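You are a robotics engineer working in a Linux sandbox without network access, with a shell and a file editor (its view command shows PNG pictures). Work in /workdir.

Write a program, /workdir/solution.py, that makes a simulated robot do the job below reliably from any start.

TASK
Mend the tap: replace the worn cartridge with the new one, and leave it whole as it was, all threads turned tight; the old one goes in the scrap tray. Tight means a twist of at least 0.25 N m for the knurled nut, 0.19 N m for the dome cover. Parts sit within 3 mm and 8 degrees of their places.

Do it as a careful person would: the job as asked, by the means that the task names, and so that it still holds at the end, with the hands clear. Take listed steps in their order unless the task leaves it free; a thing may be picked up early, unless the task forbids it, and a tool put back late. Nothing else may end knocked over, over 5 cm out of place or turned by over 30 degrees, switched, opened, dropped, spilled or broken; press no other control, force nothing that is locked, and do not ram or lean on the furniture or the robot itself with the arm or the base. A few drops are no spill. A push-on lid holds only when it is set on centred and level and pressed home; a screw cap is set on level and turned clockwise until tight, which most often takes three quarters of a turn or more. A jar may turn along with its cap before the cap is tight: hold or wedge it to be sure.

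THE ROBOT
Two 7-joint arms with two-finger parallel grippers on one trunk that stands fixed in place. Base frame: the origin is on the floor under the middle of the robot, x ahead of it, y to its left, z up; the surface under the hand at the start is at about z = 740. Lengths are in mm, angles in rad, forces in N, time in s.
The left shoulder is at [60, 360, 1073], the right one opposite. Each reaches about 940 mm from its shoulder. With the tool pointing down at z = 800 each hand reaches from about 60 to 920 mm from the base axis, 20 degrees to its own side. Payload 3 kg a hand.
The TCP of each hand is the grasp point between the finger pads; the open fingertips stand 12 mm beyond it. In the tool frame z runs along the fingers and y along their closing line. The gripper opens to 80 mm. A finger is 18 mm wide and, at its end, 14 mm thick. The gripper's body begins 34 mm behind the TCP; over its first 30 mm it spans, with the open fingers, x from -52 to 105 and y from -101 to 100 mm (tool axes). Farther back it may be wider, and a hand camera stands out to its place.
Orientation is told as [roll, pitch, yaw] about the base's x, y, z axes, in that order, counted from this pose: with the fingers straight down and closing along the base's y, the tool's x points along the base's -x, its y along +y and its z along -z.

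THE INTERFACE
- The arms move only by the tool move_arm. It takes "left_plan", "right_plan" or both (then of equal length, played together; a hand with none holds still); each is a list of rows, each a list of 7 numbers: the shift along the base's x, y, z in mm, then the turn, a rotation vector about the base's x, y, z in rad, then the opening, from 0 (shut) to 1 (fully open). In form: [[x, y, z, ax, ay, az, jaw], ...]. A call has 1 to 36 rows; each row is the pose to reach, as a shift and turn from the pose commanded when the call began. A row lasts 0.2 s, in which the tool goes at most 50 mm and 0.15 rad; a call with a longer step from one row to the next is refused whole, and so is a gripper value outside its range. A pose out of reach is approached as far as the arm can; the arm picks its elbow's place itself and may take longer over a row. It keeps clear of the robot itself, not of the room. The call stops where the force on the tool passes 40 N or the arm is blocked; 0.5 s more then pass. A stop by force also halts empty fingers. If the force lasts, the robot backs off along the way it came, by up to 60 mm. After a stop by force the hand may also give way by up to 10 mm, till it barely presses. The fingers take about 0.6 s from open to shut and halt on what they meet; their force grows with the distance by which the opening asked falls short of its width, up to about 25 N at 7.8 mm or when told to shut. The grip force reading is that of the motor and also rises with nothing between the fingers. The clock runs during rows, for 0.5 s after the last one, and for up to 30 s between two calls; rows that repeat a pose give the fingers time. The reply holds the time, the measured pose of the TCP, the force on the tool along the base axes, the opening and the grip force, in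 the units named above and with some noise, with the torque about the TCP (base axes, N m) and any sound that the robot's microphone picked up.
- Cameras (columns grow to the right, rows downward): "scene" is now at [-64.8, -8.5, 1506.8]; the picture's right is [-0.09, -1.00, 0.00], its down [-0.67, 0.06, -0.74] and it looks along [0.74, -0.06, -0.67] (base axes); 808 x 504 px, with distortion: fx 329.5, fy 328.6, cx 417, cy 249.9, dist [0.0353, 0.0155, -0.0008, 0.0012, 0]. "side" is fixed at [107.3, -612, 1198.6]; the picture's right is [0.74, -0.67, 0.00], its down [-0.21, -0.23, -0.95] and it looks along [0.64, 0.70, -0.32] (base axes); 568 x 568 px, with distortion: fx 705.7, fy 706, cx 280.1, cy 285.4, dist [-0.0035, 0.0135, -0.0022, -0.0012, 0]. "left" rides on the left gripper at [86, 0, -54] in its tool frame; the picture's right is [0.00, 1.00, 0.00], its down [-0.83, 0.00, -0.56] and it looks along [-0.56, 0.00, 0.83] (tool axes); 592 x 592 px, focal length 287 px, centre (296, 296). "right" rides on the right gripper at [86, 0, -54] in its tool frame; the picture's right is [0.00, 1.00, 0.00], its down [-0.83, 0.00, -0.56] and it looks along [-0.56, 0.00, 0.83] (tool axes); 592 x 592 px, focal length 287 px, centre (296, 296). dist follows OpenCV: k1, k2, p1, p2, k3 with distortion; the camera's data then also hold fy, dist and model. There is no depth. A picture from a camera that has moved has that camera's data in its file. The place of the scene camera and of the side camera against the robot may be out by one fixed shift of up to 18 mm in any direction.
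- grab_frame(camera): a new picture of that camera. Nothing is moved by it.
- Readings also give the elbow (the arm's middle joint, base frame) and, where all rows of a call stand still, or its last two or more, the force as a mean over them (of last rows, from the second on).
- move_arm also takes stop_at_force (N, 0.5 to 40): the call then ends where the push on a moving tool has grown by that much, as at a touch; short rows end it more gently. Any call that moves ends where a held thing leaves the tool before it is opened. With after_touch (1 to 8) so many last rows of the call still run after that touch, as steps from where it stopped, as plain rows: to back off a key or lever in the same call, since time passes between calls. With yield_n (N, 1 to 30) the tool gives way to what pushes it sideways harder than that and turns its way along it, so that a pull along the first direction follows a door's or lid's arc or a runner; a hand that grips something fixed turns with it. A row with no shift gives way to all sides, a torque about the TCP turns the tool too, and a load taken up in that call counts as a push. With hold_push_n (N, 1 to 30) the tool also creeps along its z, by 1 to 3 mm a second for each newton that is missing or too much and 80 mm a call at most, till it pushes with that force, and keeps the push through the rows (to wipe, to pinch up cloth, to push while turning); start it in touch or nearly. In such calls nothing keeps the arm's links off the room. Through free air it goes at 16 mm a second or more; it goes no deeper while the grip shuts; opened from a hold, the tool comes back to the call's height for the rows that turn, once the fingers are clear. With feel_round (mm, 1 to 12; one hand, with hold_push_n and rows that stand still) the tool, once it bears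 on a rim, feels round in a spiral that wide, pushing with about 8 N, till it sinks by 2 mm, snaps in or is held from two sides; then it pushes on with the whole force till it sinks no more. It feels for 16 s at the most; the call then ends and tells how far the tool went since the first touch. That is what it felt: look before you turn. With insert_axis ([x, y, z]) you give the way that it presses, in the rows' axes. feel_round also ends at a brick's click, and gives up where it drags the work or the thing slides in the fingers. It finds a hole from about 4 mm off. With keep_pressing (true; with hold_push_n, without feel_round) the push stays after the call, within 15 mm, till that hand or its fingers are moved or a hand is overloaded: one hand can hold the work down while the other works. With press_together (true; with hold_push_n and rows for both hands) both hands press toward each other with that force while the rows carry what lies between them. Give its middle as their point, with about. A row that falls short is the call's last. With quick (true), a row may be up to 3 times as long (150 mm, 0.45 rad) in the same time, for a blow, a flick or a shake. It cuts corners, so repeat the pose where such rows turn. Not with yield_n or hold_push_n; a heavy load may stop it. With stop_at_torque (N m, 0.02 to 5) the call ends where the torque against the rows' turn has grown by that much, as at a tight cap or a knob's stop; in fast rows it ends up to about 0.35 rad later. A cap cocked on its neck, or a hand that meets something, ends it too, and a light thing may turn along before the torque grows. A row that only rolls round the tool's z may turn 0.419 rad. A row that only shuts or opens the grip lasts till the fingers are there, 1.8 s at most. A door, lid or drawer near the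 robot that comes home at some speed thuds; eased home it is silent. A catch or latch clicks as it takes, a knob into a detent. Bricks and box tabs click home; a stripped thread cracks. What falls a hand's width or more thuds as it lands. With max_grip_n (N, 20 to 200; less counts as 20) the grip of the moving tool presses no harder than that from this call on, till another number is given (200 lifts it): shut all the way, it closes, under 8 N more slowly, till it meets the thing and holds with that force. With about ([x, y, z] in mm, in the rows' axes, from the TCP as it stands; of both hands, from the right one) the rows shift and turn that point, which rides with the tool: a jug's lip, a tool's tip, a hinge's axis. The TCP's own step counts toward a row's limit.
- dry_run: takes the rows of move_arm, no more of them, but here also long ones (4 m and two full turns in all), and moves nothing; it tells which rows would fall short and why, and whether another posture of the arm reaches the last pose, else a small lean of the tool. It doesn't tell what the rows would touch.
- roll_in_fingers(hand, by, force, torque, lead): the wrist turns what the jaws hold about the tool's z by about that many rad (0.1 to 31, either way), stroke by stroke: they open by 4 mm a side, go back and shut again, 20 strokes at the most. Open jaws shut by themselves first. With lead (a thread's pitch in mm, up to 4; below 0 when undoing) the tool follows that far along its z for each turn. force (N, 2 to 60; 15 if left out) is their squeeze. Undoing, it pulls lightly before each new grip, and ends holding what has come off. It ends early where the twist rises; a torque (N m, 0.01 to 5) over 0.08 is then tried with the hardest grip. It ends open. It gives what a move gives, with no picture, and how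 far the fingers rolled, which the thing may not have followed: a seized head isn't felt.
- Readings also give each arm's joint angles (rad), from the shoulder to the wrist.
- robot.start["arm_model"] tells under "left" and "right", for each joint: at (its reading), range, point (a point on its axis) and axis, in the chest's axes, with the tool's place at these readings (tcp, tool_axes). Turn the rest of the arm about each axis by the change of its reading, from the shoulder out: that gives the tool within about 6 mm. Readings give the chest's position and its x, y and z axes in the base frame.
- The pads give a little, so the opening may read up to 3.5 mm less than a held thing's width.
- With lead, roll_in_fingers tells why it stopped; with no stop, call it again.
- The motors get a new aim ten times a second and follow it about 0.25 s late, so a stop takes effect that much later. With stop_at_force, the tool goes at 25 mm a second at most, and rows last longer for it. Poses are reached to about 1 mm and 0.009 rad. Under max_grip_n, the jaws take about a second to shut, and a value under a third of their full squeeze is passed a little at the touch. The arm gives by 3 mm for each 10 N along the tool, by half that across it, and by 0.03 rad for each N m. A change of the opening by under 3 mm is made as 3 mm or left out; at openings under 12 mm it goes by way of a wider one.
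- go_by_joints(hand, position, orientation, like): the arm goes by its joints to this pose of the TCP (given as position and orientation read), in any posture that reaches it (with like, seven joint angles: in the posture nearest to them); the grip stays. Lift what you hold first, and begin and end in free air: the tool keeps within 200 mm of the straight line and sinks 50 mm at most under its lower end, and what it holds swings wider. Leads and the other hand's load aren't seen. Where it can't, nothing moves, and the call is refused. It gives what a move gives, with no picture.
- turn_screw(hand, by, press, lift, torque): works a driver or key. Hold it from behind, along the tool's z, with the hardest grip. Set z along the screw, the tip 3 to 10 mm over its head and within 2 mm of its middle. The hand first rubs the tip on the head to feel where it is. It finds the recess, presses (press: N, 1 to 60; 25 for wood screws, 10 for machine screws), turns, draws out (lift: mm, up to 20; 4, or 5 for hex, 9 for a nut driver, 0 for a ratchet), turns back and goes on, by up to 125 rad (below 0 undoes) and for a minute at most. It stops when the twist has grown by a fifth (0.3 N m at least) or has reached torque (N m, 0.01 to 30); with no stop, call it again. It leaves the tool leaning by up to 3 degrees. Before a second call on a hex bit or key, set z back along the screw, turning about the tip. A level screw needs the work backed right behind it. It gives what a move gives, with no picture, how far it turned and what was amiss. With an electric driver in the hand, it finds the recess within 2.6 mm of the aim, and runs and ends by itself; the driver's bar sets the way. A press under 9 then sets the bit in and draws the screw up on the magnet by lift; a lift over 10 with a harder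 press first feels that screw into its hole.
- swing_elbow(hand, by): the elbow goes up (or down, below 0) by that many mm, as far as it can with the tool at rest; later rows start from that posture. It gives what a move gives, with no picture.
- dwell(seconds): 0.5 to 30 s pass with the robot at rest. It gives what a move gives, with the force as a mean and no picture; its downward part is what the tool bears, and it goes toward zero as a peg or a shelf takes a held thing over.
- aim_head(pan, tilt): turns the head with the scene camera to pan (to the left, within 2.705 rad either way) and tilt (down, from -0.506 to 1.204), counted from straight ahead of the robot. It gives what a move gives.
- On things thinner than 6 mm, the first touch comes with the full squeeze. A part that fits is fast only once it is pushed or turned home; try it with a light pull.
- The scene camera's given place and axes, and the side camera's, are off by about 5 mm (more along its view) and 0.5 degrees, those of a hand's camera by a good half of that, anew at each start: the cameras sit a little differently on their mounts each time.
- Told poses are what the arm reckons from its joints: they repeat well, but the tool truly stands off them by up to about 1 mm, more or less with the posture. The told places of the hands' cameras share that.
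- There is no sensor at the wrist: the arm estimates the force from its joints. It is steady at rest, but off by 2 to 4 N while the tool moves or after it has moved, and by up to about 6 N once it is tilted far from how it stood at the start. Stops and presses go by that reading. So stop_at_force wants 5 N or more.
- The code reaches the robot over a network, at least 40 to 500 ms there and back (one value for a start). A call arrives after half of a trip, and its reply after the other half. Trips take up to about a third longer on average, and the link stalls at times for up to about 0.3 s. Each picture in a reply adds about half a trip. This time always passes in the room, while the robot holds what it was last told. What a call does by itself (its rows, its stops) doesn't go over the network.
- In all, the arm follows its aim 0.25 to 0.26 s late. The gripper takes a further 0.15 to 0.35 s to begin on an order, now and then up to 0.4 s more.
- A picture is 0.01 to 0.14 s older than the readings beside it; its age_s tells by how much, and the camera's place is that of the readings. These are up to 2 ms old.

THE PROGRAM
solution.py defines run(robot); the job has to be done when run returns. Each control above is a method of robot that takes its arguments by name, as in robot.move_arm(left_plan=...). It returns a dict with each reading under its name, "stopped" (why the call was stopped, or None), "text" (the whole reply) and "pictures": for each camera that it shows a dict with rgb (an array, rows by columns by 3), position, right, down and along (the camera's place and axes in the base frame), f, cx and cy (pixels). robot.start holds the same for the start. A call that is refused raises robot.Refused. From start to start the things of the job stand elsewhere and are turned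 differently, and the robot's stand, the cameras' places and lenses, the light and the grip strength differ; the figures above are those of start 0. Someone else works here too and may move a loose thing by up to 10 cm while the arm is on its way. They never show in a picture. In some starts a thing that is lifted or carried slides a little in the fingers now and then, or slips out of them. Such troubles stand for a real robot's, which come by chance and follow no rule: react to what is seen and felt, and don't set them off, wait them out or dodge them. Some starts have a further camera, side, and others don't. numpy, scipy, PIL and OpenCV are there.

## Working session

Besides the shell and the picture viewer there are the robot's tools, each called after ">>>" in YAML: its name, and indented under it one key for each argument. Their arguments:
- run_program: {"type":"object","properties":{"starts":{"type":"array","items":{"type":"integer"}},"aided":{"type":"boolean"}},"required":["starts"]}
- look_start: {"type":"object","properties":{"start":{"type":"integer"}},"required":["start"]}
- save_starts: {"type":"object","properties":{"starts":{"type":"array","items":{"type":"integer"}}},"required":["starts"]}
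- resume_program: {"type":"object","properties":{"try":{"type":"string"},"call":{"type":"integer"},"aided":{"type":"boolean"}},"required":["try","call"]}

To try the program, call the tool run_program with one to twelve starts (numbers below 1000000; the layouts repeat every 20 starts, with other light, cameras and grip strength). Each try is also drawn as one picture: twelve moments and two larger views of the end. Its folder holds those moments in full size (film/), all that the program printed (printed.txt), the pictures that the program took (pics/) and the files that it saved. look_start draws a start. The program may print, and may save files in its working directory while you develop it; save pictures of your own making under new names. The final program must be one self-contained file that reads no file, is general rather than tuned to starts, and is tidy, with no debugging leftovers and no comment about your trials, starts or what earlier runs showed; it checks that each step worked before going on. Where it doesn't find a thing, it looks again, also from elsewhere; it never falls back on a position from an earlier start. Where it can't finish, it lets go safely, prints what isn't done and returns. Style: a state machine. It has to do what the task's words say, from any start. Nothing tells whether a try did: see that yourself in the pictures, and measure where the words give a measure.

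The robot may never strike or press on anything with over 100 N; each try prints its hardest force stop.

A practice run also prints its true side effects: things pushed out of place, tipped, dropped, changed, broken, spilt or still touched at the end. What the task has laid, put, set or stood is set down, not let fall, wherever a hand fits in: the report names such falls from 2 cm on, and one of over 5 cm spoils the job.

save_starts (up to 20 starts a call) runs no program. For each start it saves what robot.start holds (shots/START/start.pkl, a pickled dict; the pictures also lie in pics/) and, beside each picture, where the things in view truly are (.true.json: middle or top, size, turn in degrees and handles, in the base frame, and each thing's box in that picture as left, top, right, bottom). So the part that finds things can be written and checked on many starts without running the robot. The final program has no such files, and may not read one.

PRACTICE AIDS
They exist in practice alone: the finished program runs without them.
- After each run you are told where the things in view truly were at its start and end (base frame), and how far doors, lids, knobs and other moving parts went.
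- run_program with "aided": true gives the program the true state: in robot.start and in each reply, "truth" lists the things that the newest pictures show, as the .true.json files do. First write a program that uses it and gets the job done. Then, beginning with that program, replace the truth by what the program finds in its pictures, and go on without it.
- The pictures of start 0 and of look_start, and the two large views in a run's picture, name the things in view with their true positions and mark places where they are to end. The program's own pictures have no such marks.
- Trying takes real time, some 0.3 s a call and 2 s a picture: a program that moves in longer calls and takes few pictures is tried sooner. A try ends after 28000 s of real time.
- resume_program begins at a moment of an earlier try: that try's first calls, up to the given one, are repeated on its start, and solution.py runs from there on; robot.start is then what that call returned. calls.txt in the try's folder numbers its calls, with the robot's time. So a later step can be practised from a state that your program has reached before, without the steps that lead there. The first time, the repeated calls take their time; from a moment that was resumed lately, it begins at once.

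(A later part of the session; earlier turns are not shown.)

```bash
cd /workdir && sed -n 450,870p src/p4_job.py
```

```text
        """Measure how the part sits in the fingers; True if it sits well enough to be fitted."""
        self.check_grip()
        pose = find_held(self.arm.look(), self.part, self.arm.pose, self.held)
        if pose is None:
            return False
        self.held = pose
        x, _, z = pose.along(self.part.grip).position
        return pose.tilt < 0.06 and abs(x) < 5 and -5 < z < 2.5

    def lower_round(self, point):
        """Bring the open fingers down round the part, with the TCP to this point."""
        if self.feel_down(point, 4, 10):
            raise Trouble(f'something is in the way of the fingers at the {self.part.name}')

    def lower_round_seated(self, yaw, higher=0.0):
        """Bring the open fingers down round the part on the tap."""
        part = self.part
        point = self.seat_pose(part).along(part.grip + higher).position
        top = self.board + max(seated.seat + seated.height for seated in self.stack)
        self.hover(Stance(point, yaw), top + FINGERTIP + 6 - point[2], part.width + 16)
        self.lower_round(point)

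    def lift(self, pose):
        """Lift the gripped part from this pose till it is clear.  If it sticks, it is left there."""
        arm, part, start = self.arm, self.part, self.arm.aim.position
        self.held, self.astray = pose.seen_from(arm.pose), True
        rise = 12.0
        if apart(pose.position, self.tap.position) < 45:
            top = self.board + max([COLLAR_HEIGHT] + [below.seat + below.height for below in self.stack])
            rise = max(rise, top + 6 - pose.outward(part.shape.cloud)[:, 2].min())
        if all(arm.move(start + rise * UP, step=5, stop_at_force=11) for _ in range(3)):
            self.feel_down(start, 2, 8)
            self.let_go()
            self.loose[part] = pose
            raise Trouble(f'the {part.name} sticks')
        self.loose.pop(part, None)

    # ---- states: taking the tap apart

    def take_off(self):
        part = self.part
        self.spot = self.choose_spot(self.choose_arm(self.tap.position))
        arm = self.arm
        if part is LEVER:
            yaw = arm.wrist_yaw(self.tap.yaw + 0.7 * arm.outer_side, self.tap.position)
        else:
            yaw = arm.easy_yaw(self.tap.position) - (STROKE / 2 if part.turns else arm.wrist_middle)
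        self.look_at_tap(yaw)
        self.lower_round_seated(yaw)
        self.fastened.discard(part)
        if part is LEVER:
            arm.go(lean=-0.35)
            with self.block_held_down():
                self.pull_off()
        elif part.turns:
            self.unscrew()
        else:
            self.grip(max_grip_n=200)
        self.stack.pop()
        self.lift(Pose(arm.pose.position - part.grip * UP, self.tap.axes))
        self.look_at_held()
        return State.PUT_DOWN

    @contextmanager
    def block_held_down(self):
        """Meanwhile the other hand presses on a corner of the block, if it reaches there."""
        helper, = (arm for arm in self.arms if arm is not self.arm)
        side = -helper.outer_side
        corner = self.tap.outward([70, 85 * side, BLOCK_HEIGHT + FINGERTIP])
        outward = 150 * side * self.tap.axes[:, 1]
        yaw = helper.wrist_yaw(self.tap.yaw - side * np.pi / 2, corner)
        way = [corner + outward + 130 * UP, corner + outward + 45 * UP, corner + 45 * UP, corner + 4 * UP]
        if not helper.can_reach(Stance(corner, yaw), way[2][2]):
            yield
            return
        come = []
        try:
            for point in way:
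                come.append(point)
                helper.go(point, yaw, opening=0)
            helper.move(corner - 8 * UP, step=1.2)
            yield
        finally:
            for point in come[-2::-1]:
                helper.move(point)
            helper.move(self.rest_place(helper), 0.0, opening=FULL_OPENING)

    def pull_off(self):
        """Pull the lever straight up, harder step by step, till it lets go of the stem."""
        arm = self.arm
        self.grip(max_grip_n=200)
        height, force = arm.pose.position[2], arm.push
        for _ in range(8):
            arm.shift(2.5, step=1.5)
            if arm.heard('pop') or (arm.pose.position[2] > height + 5 and arm.push > force - 5):
                return
            if arm.pose.position[2] > height + 5:
                break
        arm.move(at_height(arm.aim.position, height), step=1.5)
        self.let_go()
        raise Trouble('the lever does not come off')

    def unscrew(self):
        """Turn the part left stroke by stroke, pulling lightly, till it comes off its thread."""
        arm, part = self.arm, self.part
        start, first_yaw, undone = arm.aim.position, arm.yaw, 0.0
        while undone < 2 * np.pi * (part.turns + 2):
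            self.grip(max_grip_n=200)
            height = arm.pose.position[2]
            if undone:
                arm.shift(3.0)
            stopped = arm.shift(PITCH * STROKE / (2 * np.pi), yaw=first_yaw + STROKE, turn=0.4 if undone else 0.2,
                                **({'stop_at_torque': 0.5} if undone else {}))
            undone += max(arm.yaw - first_yaw, 0.5)
            if (stopped or arm.pose.position[2] > height + 2.0) and not arm.shift(6, step=2, stop_at_force=8):
                if arm.pose.position[2] > height + 6:
                    return
            regrip = start + PITCH * min(undone / (2 * np.pi), part.turns) * UP
            arm.move(regrip)
            self.let_go()
            arm.move(yaw=first_yaw, turn=0.4)
        raise Trouble(f'the {part.name} does not come off its thread')

    # ---- states: moving loose parts

    def touch_point(self, ground, axes):
        """Where the TCP is when a hand with these axes has the held part standing on this point."""
        part = Pose(np.zeros(3), axes).times(self.held)
        lowest = part.outward(self.part.whole.cloud)[:, 2].min()
        return ground - at_height(part.along(self.part.waist).position, lowest)

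    def landings(self, ground):
        """(cost, stance) of the ways to set the held part down here: the more upright, the better."""
        pitch = np.arctan2(self.held.axes[0, 2], self.held.axes[2, 2])
        most = np.clip(-pitch, -MOST_LEAN, MOST_LEAN)
        for lean in np.linspace(0, most, 1 + round(abs(most) / 0.05)):
            for yaw in span(np.pi, 0.2):
                point = self.touch_point(ground, hand_axes(yaw, lean))
                if lean == 0 or point[2] - ground[2] > hand_depth(lean) + 0.5:
                    yield 300 * abs(lean + pitch), Stance(point, yaw, lean)

    def put_down(self):
        arm, part = self.arm, self.part
        if self.spot is None:
            self.locate_tray()
        ground = self.tray_point(arm) if self.spot is None else self.spot
        stance = self.best_stance(self.landings(ground), part.width + 12, ground[2])
        if stance is None:
            raise Trouble(f'there is no room to put the {part.name} down')
        self.hover(stance, 45)
        self.look_at_held()
        touch = self.touch_point(ground, arm.aim.axes)
        arm.go(at_height(touch, arm.aim.position[2]))
        if not self.feel_down(touch + 6 * UP, 3, 8):
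            self.feel_down(touch - 8 * UP, 1.2, 6)
        self.check_grip()
        if arm.pose.position[2] > touch[2] + 8:
            raise Trouble(f'something is in the way under the {part.name}')
        self.loose[part] = arm.pose.times(self.held)
        self.let_go()
        self.rise()
        return State.CHECK_PLACE

    def check_place(self):
        """See where a part has come to rest that was put down or has slipped."""
        part = self.part
        if part is WORN and apart(self.loose[part].position, self.tray.position) < 150:
            self.locate_tray()
        pose = self.locate(part)
        middle = pose.along(part.waist).position
        above_seat = pose.position[2] - self.seat_pose(part).position[2]
        if part.turns and apart(middle, self.tap.position) < 4 and pose.tilt < 0.2 and above_seat < 9:
            del self.loose[part]
            self.stack.append(part)
            self.astray = False
            return State.TAKE_OFF
        if part is WORN and self.in_tray(middle) and middle[2] < self.board + 55:
            self.scrapped = True
        elif not self.stands_on_board(pose):
            return State.PICK_UP
        self.astray = False
        return State.CHOOSE

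    def grips(self, pose):
        """(cost, stance) of the ways to take a part across its waist: the more from behind, the better."""
        part, axis = self.part, pose.axes[:, 2]
        floor = pose.outward(part.whole.cloud)[:, 2].min()
        for yaw in np.arctan2(axis[1], axis[0]) + span(np.pi, np.pi / 16)[1:]:
            across = heading(yaw + np.pi / 2)
            if abs(across @ axis) > 0.15 or (part is LEVER and abs(across @ pose.axes[:, 0]) > 0.66):
                continue
            for lean in span(MOST_LEAN, MOST_LEAN / 6):
                back = hand_axes(yaw, lean)[:, 2]
                angle = np.arccos(np.clip(back @ axis, -1, 1))
                point = pose.along(part.grip).position + 3 * np.sin(angle) * back
                point[2] = max(point[2], floor + hand_depth(lean) + 1.4)
                if np.linalg.norm(point - pose.along(part.waist).position) < 12.5:
                    yield 100 * angle, Stance(point, yaw, lean)

    def fitting_grips(self, pose):
        """The upright grips on a standing part from which the wrist can turn it the right way for the tap."""
        yaws = pose.yaw + (span(0.6, 0.3) if self.part is LEVER else span(np.pi, 0.2))
        easy = self.arm.easy_yaw(self.tap.position)
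        return [(0, Stance(pose.along(self.part.grip).position, yaw)) for yaw in yaws
                if not self.part.key
                or abs(wrapped(yaw + self.tap.yaw - pose.yaw - easy)) < self.arm.wrist_play - 0.1]

    def pick_up(self):
        """Take a loose part: to fit it if it can go straight to the tap, else to put it somewhere better."""
        part = self.part
        pose = self.loose[part] if self.astray else self.locate(part)
        finder, opening, stance = self.arm, part.width + 20, None
        one_arm = self.choose_arm(pose.position)
        if self.arm is not finder:
            pose = self.locate(part)
        heights = pose.outward(part.whole.cloud)[:, 2]
        if one_arm and part is not WORN and not self.astray and self.stands_on_board(pose):
            stance = self.best_stance(self.fitting_grips(pose), opening, self.board)
        to_fit = stance is not None
        self.spot = pose.position if to_fit else self.choose_spot(one_arm)
        stance = stance or self.best_stance(self.grips(pose), opening, heights.min())
        if stance is None:
            raise Trouble(f'there is no room for the hand at the {part.name}')
        self.hover(stance, heights.max() + FINGERTIP + 9 - stance.point[2], opening)
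        seen = recheck(self.arm.look(), part.whole, pose)
        if seen is None:
            raise Trouble(f'the {part.name} is no longer where it was')
        point = stance.point + at_height(seen.position - pose.position, 0)
        self.arm.go(at_height(point, self.arm.aim.position[2]))
        self.lower_round(point)
        self.grip(max_grip_n=200)
        self.lift(seen)
        return State.SEAT if self.look_at_held() and to_fit else State.PUT_DOWN

    # ---- states: putting the tap together

    def fitting_yaw(self):
        arm = self.arm
        if self.part.key:
            return arm.wrist_yaw(self.tap.yaw - self.held.yaw, self.tap.position)
        return arm.easy_yaw(self.tap.position) + STROKE / 2

    def seat(self):
        """Lower the held part into its place on the tap."""
        arm, part = self.arm, self.part
        entry = self.board + (NEW.seat + NEW.height if self.stack else COLLAR_HEIGHT)
        home = self.board + part.seat + PITCH * part.turns + (1 if part is LEVER else 0)
        for _ in range(3):
            self.look_at_tap(self.fitting_yaw())
            self.travel(self.tap.position, self.fitting_yaw())
            arm.go(at_height(self.tap.position, entry + 8 - self.held.position[2]), step=15)
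            if not self.look_at_held():
                break
            self.centre_over_tap(entry + 2.5)
            if self.sink(home):
                self.stack.append(part)
                self.astray = False
                return State.FASTEN
            arm.move(at_height(arm.aim.position, entry + 8 - self.held.position[2]), step=5)
        self.spot = self.free_spot(part, [arm])
        return State.PUT_DOWN

    def centre_over_tap(self, height):
        arm = self.arm
        yaw = self.fitting_yaw()
        arm.move(at_height(self.tap.position, height) - hand_axes(yaw) @ self.held.position, yaw, step=3)
        for _ in range(3):
            miss = at_height(self.tap.position - self.foot, 0)
            if np.linalg.norm(miss) < 0.4:
                break
            arm.move(arm.aim.position + 0.5 * miss)

    def sink(self, home):
        """Lower the part till its foot is at this height, feeling for the way where it catches."""
        arm = self.arm
        for attempt in range(4):
            arm.shift(home - 2.5 - self.foot[2], step=1.5, stop_at_force=8)
            self.check_grip()
            if self.foot[2] < home + 1.8:
                return True
            if attempt < 3 and self.is_blocked():
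                arm.feel_in(3)
        return False

    def fasten(self):
        part = self.part
        if part.turns:
            self.screw_on()
        elif part is LEVER:
            self.press_home()
        else:
            self.let_go()
        self.rise()
        if not self.sits_home(part):
            print(f'The {part.name} is not home; it comes off again.')
            return State.TAKE_OFF
        self.fastened.add(part)
        return State.CHOOSE

    def sits_home(self, part):
        """Whether the part is seen at the height and the yaw of its place."""
        view = self.look_at_tap()
        wanted = self.seat_pose(part)
        seen = refine([view], part.whole, wanted, [0.3, 0.3, 3, 0, 0, 0.1 * bool(part.key)])
        edges, _ = match(view, part.whole, seen)
        return (edges > 0.35 and abs(seen.position[2] - wanted.position[2]) < (5.5 if part is NEW else 2.0)
                and abs(wrapped(seen.yaw - wanted.yaw)) < 0.1)

    def released_twist(self):
        """Let go, and tell the twist that the fingers had on the part."""
        holding = self.arm.twist
        self.let_go()
        return holding - self.arm.twist

    def screw_on(self):
        """Run the part down its thread, then turn it tight."""
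        arm, part = self.arm, self.part
        first_yaw = arm.easy_yaw(self.tap.position) + STROKE / 2
        lowest = self.tap.position + (part.seat + part.grip) * UP
        if not self.held:
            self.look_at_tap(first_yaw)
            self.lower_round_seated(first_yaw, 2.0)
            self.grip()
        left, snug = arm.pose.position[2] - lowest[2], False
        for _ in range(3 * part.turns + 10):
            if snug:
                twist = self.tighten()
                if twist > TWIST_MARGIN * part.tight:
                    print(f'The {part.name} is tight at {twist:.2f} N m.')
                    return
                snug = twist > 0.12
            else:
                snug = self.run_down()
                left -= PITCH * (first_yaw - arm.yaw) / (2 * np.pi)
            arm.move(lowest + max(left, 0.5) * UP, arm.yaw if snug else first_yaw, turn=0.4)
            self.grip(max_grip_n=200 if snug else 20)
        self.let_go()
        raise Trouble(f'the {part.name} does not get tight')

    def run_down(self):
        """One stroke to the right with a light grip; True if the thread seems to be at its end."""
        arm = self.arm
        arm.shift(-1.5, max_grip_n=20)
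        stopped = arm.shift(-PITCH * STROKE / (2 * np.pi), yaw=arm.yaw - STROKE, turn=0.3, stop_at_torque=0.35)
        return self.released_twist() > 0.15 or bool(stopped)

    def tighten(self):
        """Turn on by small steps, pressing down so that the tap stays put.  Returns the twist."""
        arm = self.arm
        arm.shift(-2.0)
        idle = arm.twist
        for _ in range(4):
            arm.move(yaw=arm.yaw - 0.02)
            if arm.twist - idle > 2 * self.part.tight:
                break
        return self.released_twist()

    def press_home(self):
        """Press the lever on to the stem with the shut fingertips till it snaps."""
        arm = self.arm
        snapped = bool(self.held) and arm.heard('snap')
        if self.held:
            self.let_go()
        if snapped:
            return
        top = self.tap.position + (LEVER.seat + 28 + FINGERTIP) * UP
        self.travel(top, arm.yaw, 0)
        arm.go(top + 3 * UP, step=10)
        for _ in range(14):
            stopped = arm.shift(-2, step=1, rest=1)
            snapped = arm.heard('snap', 'click')
            if snapped or stopped:
                break
        arm.move(top + 20 * UP, step=8)
        if not snapped:
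            raise Trouble('the lever did not snap on')

    # ---- states: mishaps and ending

    def free_hand(self):
        """Open the fingers unless they carry a part, and rise."""
        arm = self.arm
        arm.adopt_pose()
        if self.held and self.slipped and self.part not in self.stack:
            self.loose[self.part] = Pose(self.ground(self.foot), np.eye(3))
        if self.slipped or self.part in self.stack:
            self.held = None
        self.slipped = False
        if not self.held and arm.opening_asked == 0:
            arm.set_fingers(arm.opening + 14)
        self.rise()

    def recover(self):
        self.free_hand()
        if not any(arm.calibrated for arm in self.arms):
            return State.FIND_TAP
        if self.held:
            self.spot = self.free_spot(self.part, [self.arm])
            return State.PUT_DOWN
        return State.CHOOSE if self.tray else State.FIND_KIT

    def give_up(self):
        """Set down what the hand still carries."""
        self.free_hand()
        if self.held:
            ground = self.tray_point(self.arm) if self.spot is None else self.spot
            self.travel(ground, self.arm.wrist_yaw(self.arm.yaw, ground))
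            self.feel_down(self.touch_point(ground, self.arm.aim.axes) - 8 * UP, 2, 8)
            self.let_go()
        return State.WITHDRAW

    def withdraw(self):
        self.use(self.arm)
        self.travel(self.rest_place(self.arm), 0.0, FULL_OPENING)
        return State.END


def run(robot):
    Job(robot).run()
```

```bash
cd /workdir && cat dev/hooks.py dev/lib.py build.py dev/x1.py; ls runs
```

```text
# ===================== dev hooks (not part of the final program) =====================
import pickle, time, traceback, builtins
_LOG=open('log.txt','w'); _J=[None]; _CALLS=[0]; _T={}; _NOW=[0]; _NP=[0]
def log(*a): builtins.print('%4d %6.1f'%(_CALLS[0],_NOW[0]),*a,file=_LOG,flush=True)
def print(*a): log('PRINT',*a); builtins.print('[%d %.0fs]'%(_CALLS[0],_NOW[0]),*a)
np.set_printoptions(precision=1,suppress=True,linewidth=200)
_TN={'lever':'mixer lever','tap':'old mixer tap','tray':'scrap tray'}
def _tp(name):
    t=_T.get(_TN.get(name,name))
    if not t: return None
    c=np.array(t['centre'],float); a=np.radians(t['yaw']-90)
    c=c-heading(a)*{'lever':39.3,'new cartridge':1.5,'worn cartridge':1.5,'tap':64}.get(name,0); c[2]=t['foot_top_z'][0]; return c,a,t['tilt'],t['_t']
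def _err(name,p):
    t=_tp(name)
    if p is None: return 'None (truth %s)'%(t and (t[0],t[2]),)
    s='%s yaw %.1f tilt %.1f'%(p.position,np.degrees(p.yaw),np.degrees(p.tilt))
    return s if t is None else s+' ERR %s %.1f truetilt %s%s'%(p.position-t[0],np.degrees(wrapped(p.yaw-t[1])),t[2],' stale' if t[3]<_NOW[0]-.01 else '')
class _Spy:
    def __init__(s,r): s.r=r; s.start=r.start; s.Refused=r.Refused
    def __getattr__(s,n):
        f=getattr(s.r,n)
        def g(**k):
            _CALLS[0]+=1; r=f(**k); _NOW[0]=r.get('time_s',_NOW[0])
            if n=='grab_frame':
                for t in r.get('truth') or []:
                    o=_T.get(t['name']); j=_J[0]
                    if o and 'centre' in t and np.linalg.norm(np.subtract(o['centre'],t['centre']))>6 and not (j.part and t['name'].endswith(j.part.name)) and 'shorts' not in t['name']: log('TRUTH MOVED',t['name'],o['centre'],o.get('yaw'),'->',t['centre'],t.get('yaw'),t.get('tilt'))
                    _T[t['name']]=dict(t,_t=_NOW[0])
                j=_J[0]; cam=k['camera']; a=[a for a in j.arms if a.side==cam]
                pickle.dump({'truth':r.get('truth'),'cam':cam,'mount':a[0].mount if a else None,'tint':a[0].board_tint if a else None,'hand':(a[0].pose.position,a[0].pose.axes) if a else None,'part':j.part and j.part.name,'stack':[p.name for p in j.stack],'held':j.held and (j.held.position,j.held.axes),'tap':j.tap and (j.tap.position,j.tap.axes)},open('m%03d.pkl'%_CALLS[0],'wb'))
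                log('   picture',cam)
            elif n=='dry_run':
                if 'every row is in reach' not in r['text']: log('   dry',r['text'][:230].replace('\n',' '))
            else:
                h=k.get('hand') or ('left' if 'left_plan' in k else 'right'); rows=k.get(h+'_plan')
                extra=[l[:110] for l in r['text'].split('\n') if not l.startswith(('left_','right_','time_s','chest','head pan','stops so','left joints','right joints'))]
                log('  ',n[:4],h[0],len(rows or []),np.array(rows[-1][:3]) if rows else '','%.2f'%rows[-1][5] if rows else '',{a:b for a,b in k.items() if 'plan' not in a} or '','->',r[h+'_position'],r[h+'_orientation'],'F',r[h+'_force'],'Mz',r[h+'_moment'][2],'op',r[h+'_opening'],r[h+'_grasp_force'],extra or '')
            return r
        return g
def _wrap(cls,name,after=None,before=None):
    f=getattr(cls,name)
    def g(s,*a,**k):
        if before: before(s,*a)
        r=f(s,*a,**k)
        if after: after(s,r,*a)
        return r
    setattr(cls,name,g)
def _snap(s,n):
    log('STATE',n,s.part and s.part.name,s.arm.side)
    d={k:v for k,v in vars(s).items() if k not in('robot','arms','arm','troubles')}
    def enc(v):
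        if isinstance(v,Part): return ('P',v.name)
        if isinstance(v,Pose): return ('O',v.position,v.axes)
        if isinstance(v,(list,set)): return ('L' if isinstance(v,list) else 'S',[enc(x) for x in v])
        if isinstance(v,dict): return ('D',[(enc(a),enc(b)) for a,b in v.items()])
        return ('V',v)
    pickle.dump({'state':n,'job':enc(d),'arm':s.arms.index(s.arm),'arms':[enc({k:v for k,v in vars(a).items() if k not in('robot','reply')}) for a in s.arms],'replies':[{k:v for k,v in a.reply.items() if k!='pictures'} for a in s.arms]},open('s%03d.pkl'%_CALLS[0],'wb'))
for _s in State:
    if _s is not State.END: _wrap(Job,_s.name.lower(),before=lambda s,n=_s.name:_snap(s,n))
_wrap(Job,'look_at_tap',lambda s,r,*a:log('TAP',_err('tap',s.tap),np.round(match(r,tap_shape(s.stack),s.tap),2).tolist()))
_wrap(Job,'fit_camera',lambda s,r,*a:log('CAL',s.arm.side,s.arm.mount[:3],s.arm.mount[3:]*1000,'board %.1f'%s.board,_err('tap',s.tap),[round(match(v,tap_shape(s.stack),s.tap)[0],2) for v in a[0]]))
_wrap(Job,'locate',lambda s,r,p:log('LOCATE',p.name,_err(p.name,r)))
_wrap(Job,'locate_tray',lambda s,r:log('TRAY',_err('tray',s.tray)))
_wrap(Job,'free_spot',lambda s,r,*a:log('SPOT',r))
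_wrap(Job,'look_at_held',lambda s,r:log('HELD',s.part.name,r,s.held.outward(s.part.grip*UP),'tilt %.1f'%np.degrees(s.held.tilt),'|',_err(s.part.name,s.arm.pose.times(s.held))))
_wrap(Job,'best_stance',lambda s,r,*a:log('STANCE',r and (r.point,round(r.yaw,2),round(r.lean,2))))
_fa=find_askew
def find_askew(views,part,*a):
    q,p=_fa(views,part,*a); log('ASKEW %.2f'%q,part.name,p.position,'axis',np.round(p.axes[:,2],2).tolist(),'tilt %.0f'%np.degrees(p.tilt),'mid',p.along(part.height/2).position,'| truth',{k:v for k,v in _T.get(_TN.get(part.name,part.name),{}).items() if k in('centre','tilt','foot_top_z')}); return q,p
_wrap(Job,'released_twist',lambda s,r:log('TWIST %.2f'%r))
_wrap(Job,'sink',lambda s,r,h:log('SINK',r,'foot',s.foot-at_height(s.tap.position,h)))
def run(robot):
    t0=time.process_time(); spy=_Spy(robot); first=State.FIND_TAP
    if RESUME:
        spy.start=dict(robot.start,**{k:v for k,v in RESUME['replies'][RESUME['arm']].items() if k not in robot.start}); spy.start.setdefault('arm_model',RESUME['model'])
    job=_J[0]=Job(spy)
    if RESUME:
        def dec(v):
            t=v[0]
            if t=='P': return {p.name:p for p in (LEVER,DOME,NUT,WORN,NEW)}[v[1]]
            if t=='O': return Pose(v[1],v[2])
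            if t in 'LS': return (list if t=='L' else set)(dec(x) for x in v[1])
            if t=='D': return {dec(a):dec(b) for a,b in v[1]}
            return v[1]
        vars(job).update(dec(RESUME['job'])); job.arm=job.arms[RESUME['arm']]; first=State[RESUME['state']]; _CALLS[0]=RESUME['call']
        for a,d,r in zip(job.arms,RESUME['arms'],RESUME['replies']): vars(a).update(dec(d)); a.reply=r
    try:
        if EXPERIMENT: first=EXPERIMENT(job,first)
        if first: job.run(first)
    except Exception: print(traceback.format_exc()[-900:])
    log('END cpu %.0f'%(time.process_time()-t0))
RESUME=None; EXPERIMENT=None
import glob,pickle,time,json,sys
for _f in sorted(glob.glob('/workdir/src/p[0-9]*.py')): exec(compile(open(_f).read(),_f,'exec'),globals())
np.set_printoptions(precision=2,suppress=True,linewidth=170)
PARTS={'lever':LEVER,'dome':DOME,'nut':NUT,'worn':WORN,'new':NEW}
TN={'lever':'mixer lever','dome':'dome cover','nut':'knurled nut','worn':'worn cartridge','new':'new cartridge','tray':'scrap tray','tap':'old mixer tap'}
def tpose(truth,k):
    t={t['name']:t for t in truth}[TN[k]]; c=np.array(t['centre'],float); a=np.radians(t['yaw']-90)
    c=c-heading(a)*{'lever':39.3,'new':1.5,'worn':1.5,'tap':64}.get(k,0); c[2]=t['foot_top_z'][0]; return Pose(c,turned(a))
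def load(f,mount=np.zeros(6),tint=np.zeros(2)):
    d=pickle.load(open(f[:-4]+'.pkl','rb')); v=View(dict(d['pic'],rgb=cv2.imread(f[:-4]+'.png')[:,:,::-1].copy()),True,mount,tint); v.d=d; v.name=f; v.truth=d['truth']
    v.hand=Pose(np.array(d['pos']),Rotation.from_euler('xyz',d['ori']).as_matrix()); return v
def draw(v,shape,pose,h=150,sc=1.5,txt=''):
    im=cv2.resize(v.rgb,None,fx=sc,fy=sc,interpolation=cv2.INTER_CUBIC)
    E=shape.seen_from(pose.inward(v.camera.position)).edges; U=v.project(pose.outward(E[:,:3]))
    for u in U:
        if np.abs(u).max()<2000: cv2.circle(im,tuple(((u+.5)*sc-.5).round().astype(int)),1,(0,255,0),-1)
    c=np.clip((np.median(U,0)*sc).astype(int),0,int(500*sc)); im=cv2.copyMakeBorder(im,h,h,h,h,0)[c[1]:c[1]+2*h,c[0]:c[0]+2*h].copy()
    cv2.putText(im,txt,(3,12),0,0.4,(255,255,0),1); return im
def sheet(ims,cols,f='/workdir/v/m1.png'):
    ims=list(ims)
    while len(ims)%cols: ims.append(ims[0]*0)
    cv2.imwrite(f,np.vstack([np.hstack(ims[i:i+cols]) for i in range(0,len(ims),cols)])[:,:,::-1])
def diff(p,t): return np.r_[p.position-t.position,np.degrees(wrapped(p.yaw-t.yaw))]
import os
BYNAME={p.name:p for p in (LEVER,DOME,NUT,WORN,NEW)}
def shot(run,call):
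    """view of the picture taken at this call of a dev run"""
    run=run if '/' in run else '/workdir/runs/'+run
    m=pickle.load(open('%s/m%03d.pkl'%(run,call),'rb'))
    calls=sorted(int(os.path.basename(f)[1:-4]) for f in glob.glob(run+'/m[0-9]*.pkl'))
    files=sorted(f for f in glob.glob(run+'/pics/*.png') if not os.path.basename(f).startswith('000_'))
    files.sort(key=lambda f:int(os.path.basename(f).split('_')[0])); f=[files[calls.index(call)+len(files)-len(calls)]]
    pic=json.load(open(f[0][:-4]+'.json')); pic['rgb']=cv2.imread(f[0])[:,:,::-1].copy()
    v=View(pic,m['cam']!='scene',m['mount'] if m['mount'] is not None else np.zeros(6),m['tint'] if m['tint'] is not None else np.zeros(2))
    v.m=m; v.truth=m['truth']; v.file=f[0]; v.stack=[BYNAME[n] for n in m['stack']]; v.tap=m['tap'] and Pose(*m['tap']); v.hand=m['hand'] and Pose(*m['hand']); v.held=m['held'] and Pose(*m['held']); v.part=BYNAME.get(m['part'])
    return v
def calls_of(run): return sorted(int(os.path.basename(f)[1:-4]) for f in glob.glob('/workdir/runs/'+run+'/m[0-9]*.pkl'))
import sys,glob,pickle,base64
# build.py [dev] [resume runs/X call] [exp file]
a=sys.argv[1:]
s='\n'.join(open(f).read().rstrip('\n')+'\n' for f in sorted(glob.glob('/workdir/src/p[0-9]*.py')))
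if a:
    s+=open('/workdir/dev/hooks.py').read()
    if 'resume' in a:
        i=a.index('resume'); d=pickle.load(open('%s/s%03d.pkl'%(a[i+1],int(a[i+2])),'rb')); d['call']=int(a[i+2]); d['model']=pickle.load(open('/workdir/shots/0/start.pkl','rb'))['arm_model']
        s+='import base64\nRESUME=pickle.loads(base64.b64decode(%r))\n'%base64.b64encode(pickle.dumps(d))
    if 'exp' in a: s+=open(a[a.index('exp')+1]).read()
compile(s,'solution.py','exec'); open('/workdir/solution.py','w').write(s); print(len(s.split('\n')),'lines')
def _exp(job,first):
    L,R=job.arms; job.arm=L; b=job.board
    P=np.array([560.,520,b])
    job.travel(at_height(P,b+200),-np.pi,0)
    for yaw,lean,spin,h in ((-np.pi,.8,0,40),(-np.pi,1.05,0,55),(-np.pi,1.3,0,70),(0,-.5,0,50),(0,-.8,0,80),(0,-1.1,0,110),(0,-.6,-np.pi/2,60)):
        try:
            L.go(at_height(P,b+200),yaw,lean=0,spin=0); L.go(lean=lean,spin=spin); L.go(at_height(P,b+h))
            for _ in range(3):
                if L.move(at_height(P,b+5),step=1.2,stop_at_force=6) and job.is_blocked(): break
            print('lean',lean,'spin',spin,'h',round(L.pose.position[2]-b,1),L.reading('moment'),L.reading('force'))
            job.robot.grab_frame(camera='scene')
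            L.go(at_height(P,b+200))
        except Trouble as e: print(e)
    L.go(at_height(P,b+200),0,lean=0,spin=0)
    # hold down
    yaw=L.wrist_yaw(job.tap.yaw+.7,job.tap.position); job.part=LEVER
    job.look_at_tap(yaw)
    corner=job.tap.outward([70,85,BLOCK_HEIGHT+FINGERTIP])
    job.come_round(job.tap.position+(LEVER.seat+LEVER.grip)*UP,yaw); L.go(lean=-.35)
    job.arm=R; ry=R.wrist_yaw(job.tap.yaw-np.pi/2,corner)
    print(corner,ry,job.robot.dry_run(right_plan=R.rows(R.way(corner+np.array([0,-150,100]),np.array([ry,0,0]),400,1)[0]+[Pose(corner+np.array([0,0,60]),hand_axes(ry)),Pose(corner,hand_axes(ry))]))['text'][:300])
    R.go(corner+np.array([0,-150,100]),ry,opening=0); R.go(corner+np.array([0,-150,30])); R.go(corner+np.array([0,0,30])); R.go(corner+4*UP)
    R.move(corner-8*UP,step=1.2)
    job.robot.grab_frame(camera='scene'); job.robot.grab_frame(camera='right')
    job.arm=L; job.pull_off(); job.robot.grab_frame(camera='scene')
    R.move(corner+30*UP)
EXPERIMENT=_exp
002_start0
003_start0
004_start0
005_start0
006_start0
007_start0
008_start0
009_start0
010_start0
011_start0
012_start0
013_start0
014_start1
014_start2
014_start3
014_start4
014_start5
014_start6
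015_start7
016_start7
017_start0
017_start1
017_start10
017_start15
017_start19
017_start2
017_start3
017_start4
017_start5
017_start6
017_start8
017_start9
018_start10
019_start0
019_start1
019_start10
019_start11
019_start12
019_start13
019_start15
019_start19
019_start5
019_start6
019_start7
019_start9
```

```bash
cd /workdir && for d in runs/017* runs/018* runs/019*; do echo "== $d: $(grep -v tight $d/printed.txt | cut -c1-110 | head -5 | tr '\n' '|')"; done; grep -h "TRUTH MOVED" runs/019*/log.txt | cut -c1-200 | head -30
```

```text
== runs/017_start0: [263 483s] The new cartridge is not home; it comes off again.|[342 599s] PICK_UP: the knurled nut is not to be found|[369 632s] PICK_UP: the knurled nut is not to be found|[396 664s] PICK_UP: the knurled nut is not to be found|[424 700s] PICK_UP: the knurled nut is not to be found|
== runs/017_start1: [283 418s] PICK_UP: the knurled nut is not to be found|[310 450s] PICK_UP: the knurled nut is not to be found|[340 482s] PICK_UP: the knurled nut is not to be found|[369 514s] PICK_UP: the knurled nut is not to be found|[396 542s] PICK_UP: the knurled nut is not to be found|
== runs/017_start10: [53 88s] TAKE_OFF: the lever does not come off|[79 122s] TAKE_OFF: the lever does not come off|[104 155s] TAKE_OFF: the lever does not come off|[129 188s] TAKE_OFF: the lever does not come off|[154 220s] TAKE_OFF: the lever does not come off|
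== runs/017_start15: [50 68s] FIND_KIT: the scrap tray is not to be found|[124 170s] TAKE_OFF: a part has slipped out of the left hand|[137 188s] TAKE_OFF: the fingers did not close on the knurled nut|[149 200s] TAKE_OFF: the fingers did not close on the knurled nut|[161 213s] TAKE_OFF: the fingers did not close on the knurled nut|
== runs/017_start19: [182 257s] TAKE_OFF: a part has slipped out of the left hand|[196 279s] TAKE_OFF: the views of the tap do not agree|[208 297s] TAKE_OFF: the views of the tap do not agree|[221 316s] TAKE_OFF: the views of the tap do not agree|[233 334s] TAKE_OFF: the views of the tap do not agree|
== runs/017_start2: [425 581s] The tap is mended.|
== runs/017_start3: [420 609s] The tap is mended.|
== runs/017_start4: [444 614s] The tap is mended.|
== runs/017_start5: [222 315s] PUT_DOWN: the right hand did not get where it should|[223 316s] RECOVER: the right hand did not get where it should|[296 406s] The new cartridge is not home; it comes off again.|[349 470s] The new cartridge is not home; it comes off again.|[404 535s] The new cartridge is not home; it comes off again.|
== runs/017_start6: [266 342s] PICK_UP: the knurled nut is not to be found|[293 362s] PICK_UP: the knurled nut is not to be found|[322 387s] PICK_UP: the knurled nut is not to be found|[349 406s] PICK_UP: the knurled nut is not to be found|[378 428s] PICK_UP: the knurled nut is not to be found|
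== runs/017_start8: [262 353s] PICK_UP: the knurled nut is not to be found|[287 375s] PICK_UP: the knurled nut is not to be found|[312 397s] PICK_UP: the knurled nut is not to be found|[336 420s] PICK_UP: the knurled nut is not to be found|[548 718s] The tap is mended.|
== runs/017_start9: [258 383s] The new cartridge is not home; it comes off again.|[336 474s] PICK_UP: the knurled nut is not to be found|[363 497s] PICK_UP: the knurled nut is not to be found|[390 519s] PICK_UP: the knurled nut is not to be found|[417 542s] PICK_UP: the knurled nut is not to be found|
== runs/018_start10: [43 77s] lean 0.8 spin 0 h 14.6 [-0.2  0.1 -0.1] [ 0.2 -1.   2.9]|[52 94s] lean 1.05 spin 0 h 34.6 [-0.2 -0.1  0.3] [-0.2 -1.  -0.9]|[60 108s] the left hand did not get where it should|[67 130s] lean -0.5 spin 0 h 15.0 [ 0.  -0.1 -0. ] [ 0.6 -0.8 -0.3]|[76 151s] lean -0.8 spin 0 h 34.1 [-0.4  0.2 -0. ] [-0.8  1.6  2.8]|
== runs/019_start0: [306 562s] PICK_UP: the knurled nut is no longer where it was|[513 922s] The tap is mended.|
== runs/019_start1: [463 717s] The tap is mended.|
== runs/019_start10: [454 761s] The tap is mended.|
== runs/019_start11: [457 764s] The tap is mended.|
== runs/019_start12: [128 200s] TAKE_OFF: a part has slipped out of the left hand|[909 1826s] PUT_DOWN: a part has slipped out of the left hand|[1433 2974s] SEAT: a part has slipped out of the left hand|[2661 5789s] Not done: the new cartridge is not fast in its place; the knurled nut is not fast in its place; t|
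== runs/019_start13: [467 662s] The tap is mended.|
== runs/019_start15: [481 690s] The tap is mended.|
== runs/019_start19: [488 734s] The tap is mended.|
== runs/019_start5: [80 123s] PUT_DOWN: a part has slipped out of the left hand|[127 229s] PICK_UP: something is in the way of the fingers at the lever|[154 277s] PICK_UP: something is in the way of the fingers at the lever|[180 327s] PICK_UP: something is in the way of the fingers at the lever|[203 371s] PICK_UP: the lever is no longer where it was|
== runs/019_start6: [440 619s] The tap is mended.|
== runs/019_start7: [284 457s] PICK_UP: the knurled nut is no longer where it was|[481 754s] The tap is mended.|
== runs/019_start9: [474 739s] The tap is mended.|
 156  263.8 TRUTH MOVED old mixer tap [576.0, 195.0, 810.0] -90.0 -> [616.0, 136.0, 810.0] -22.0 0
```

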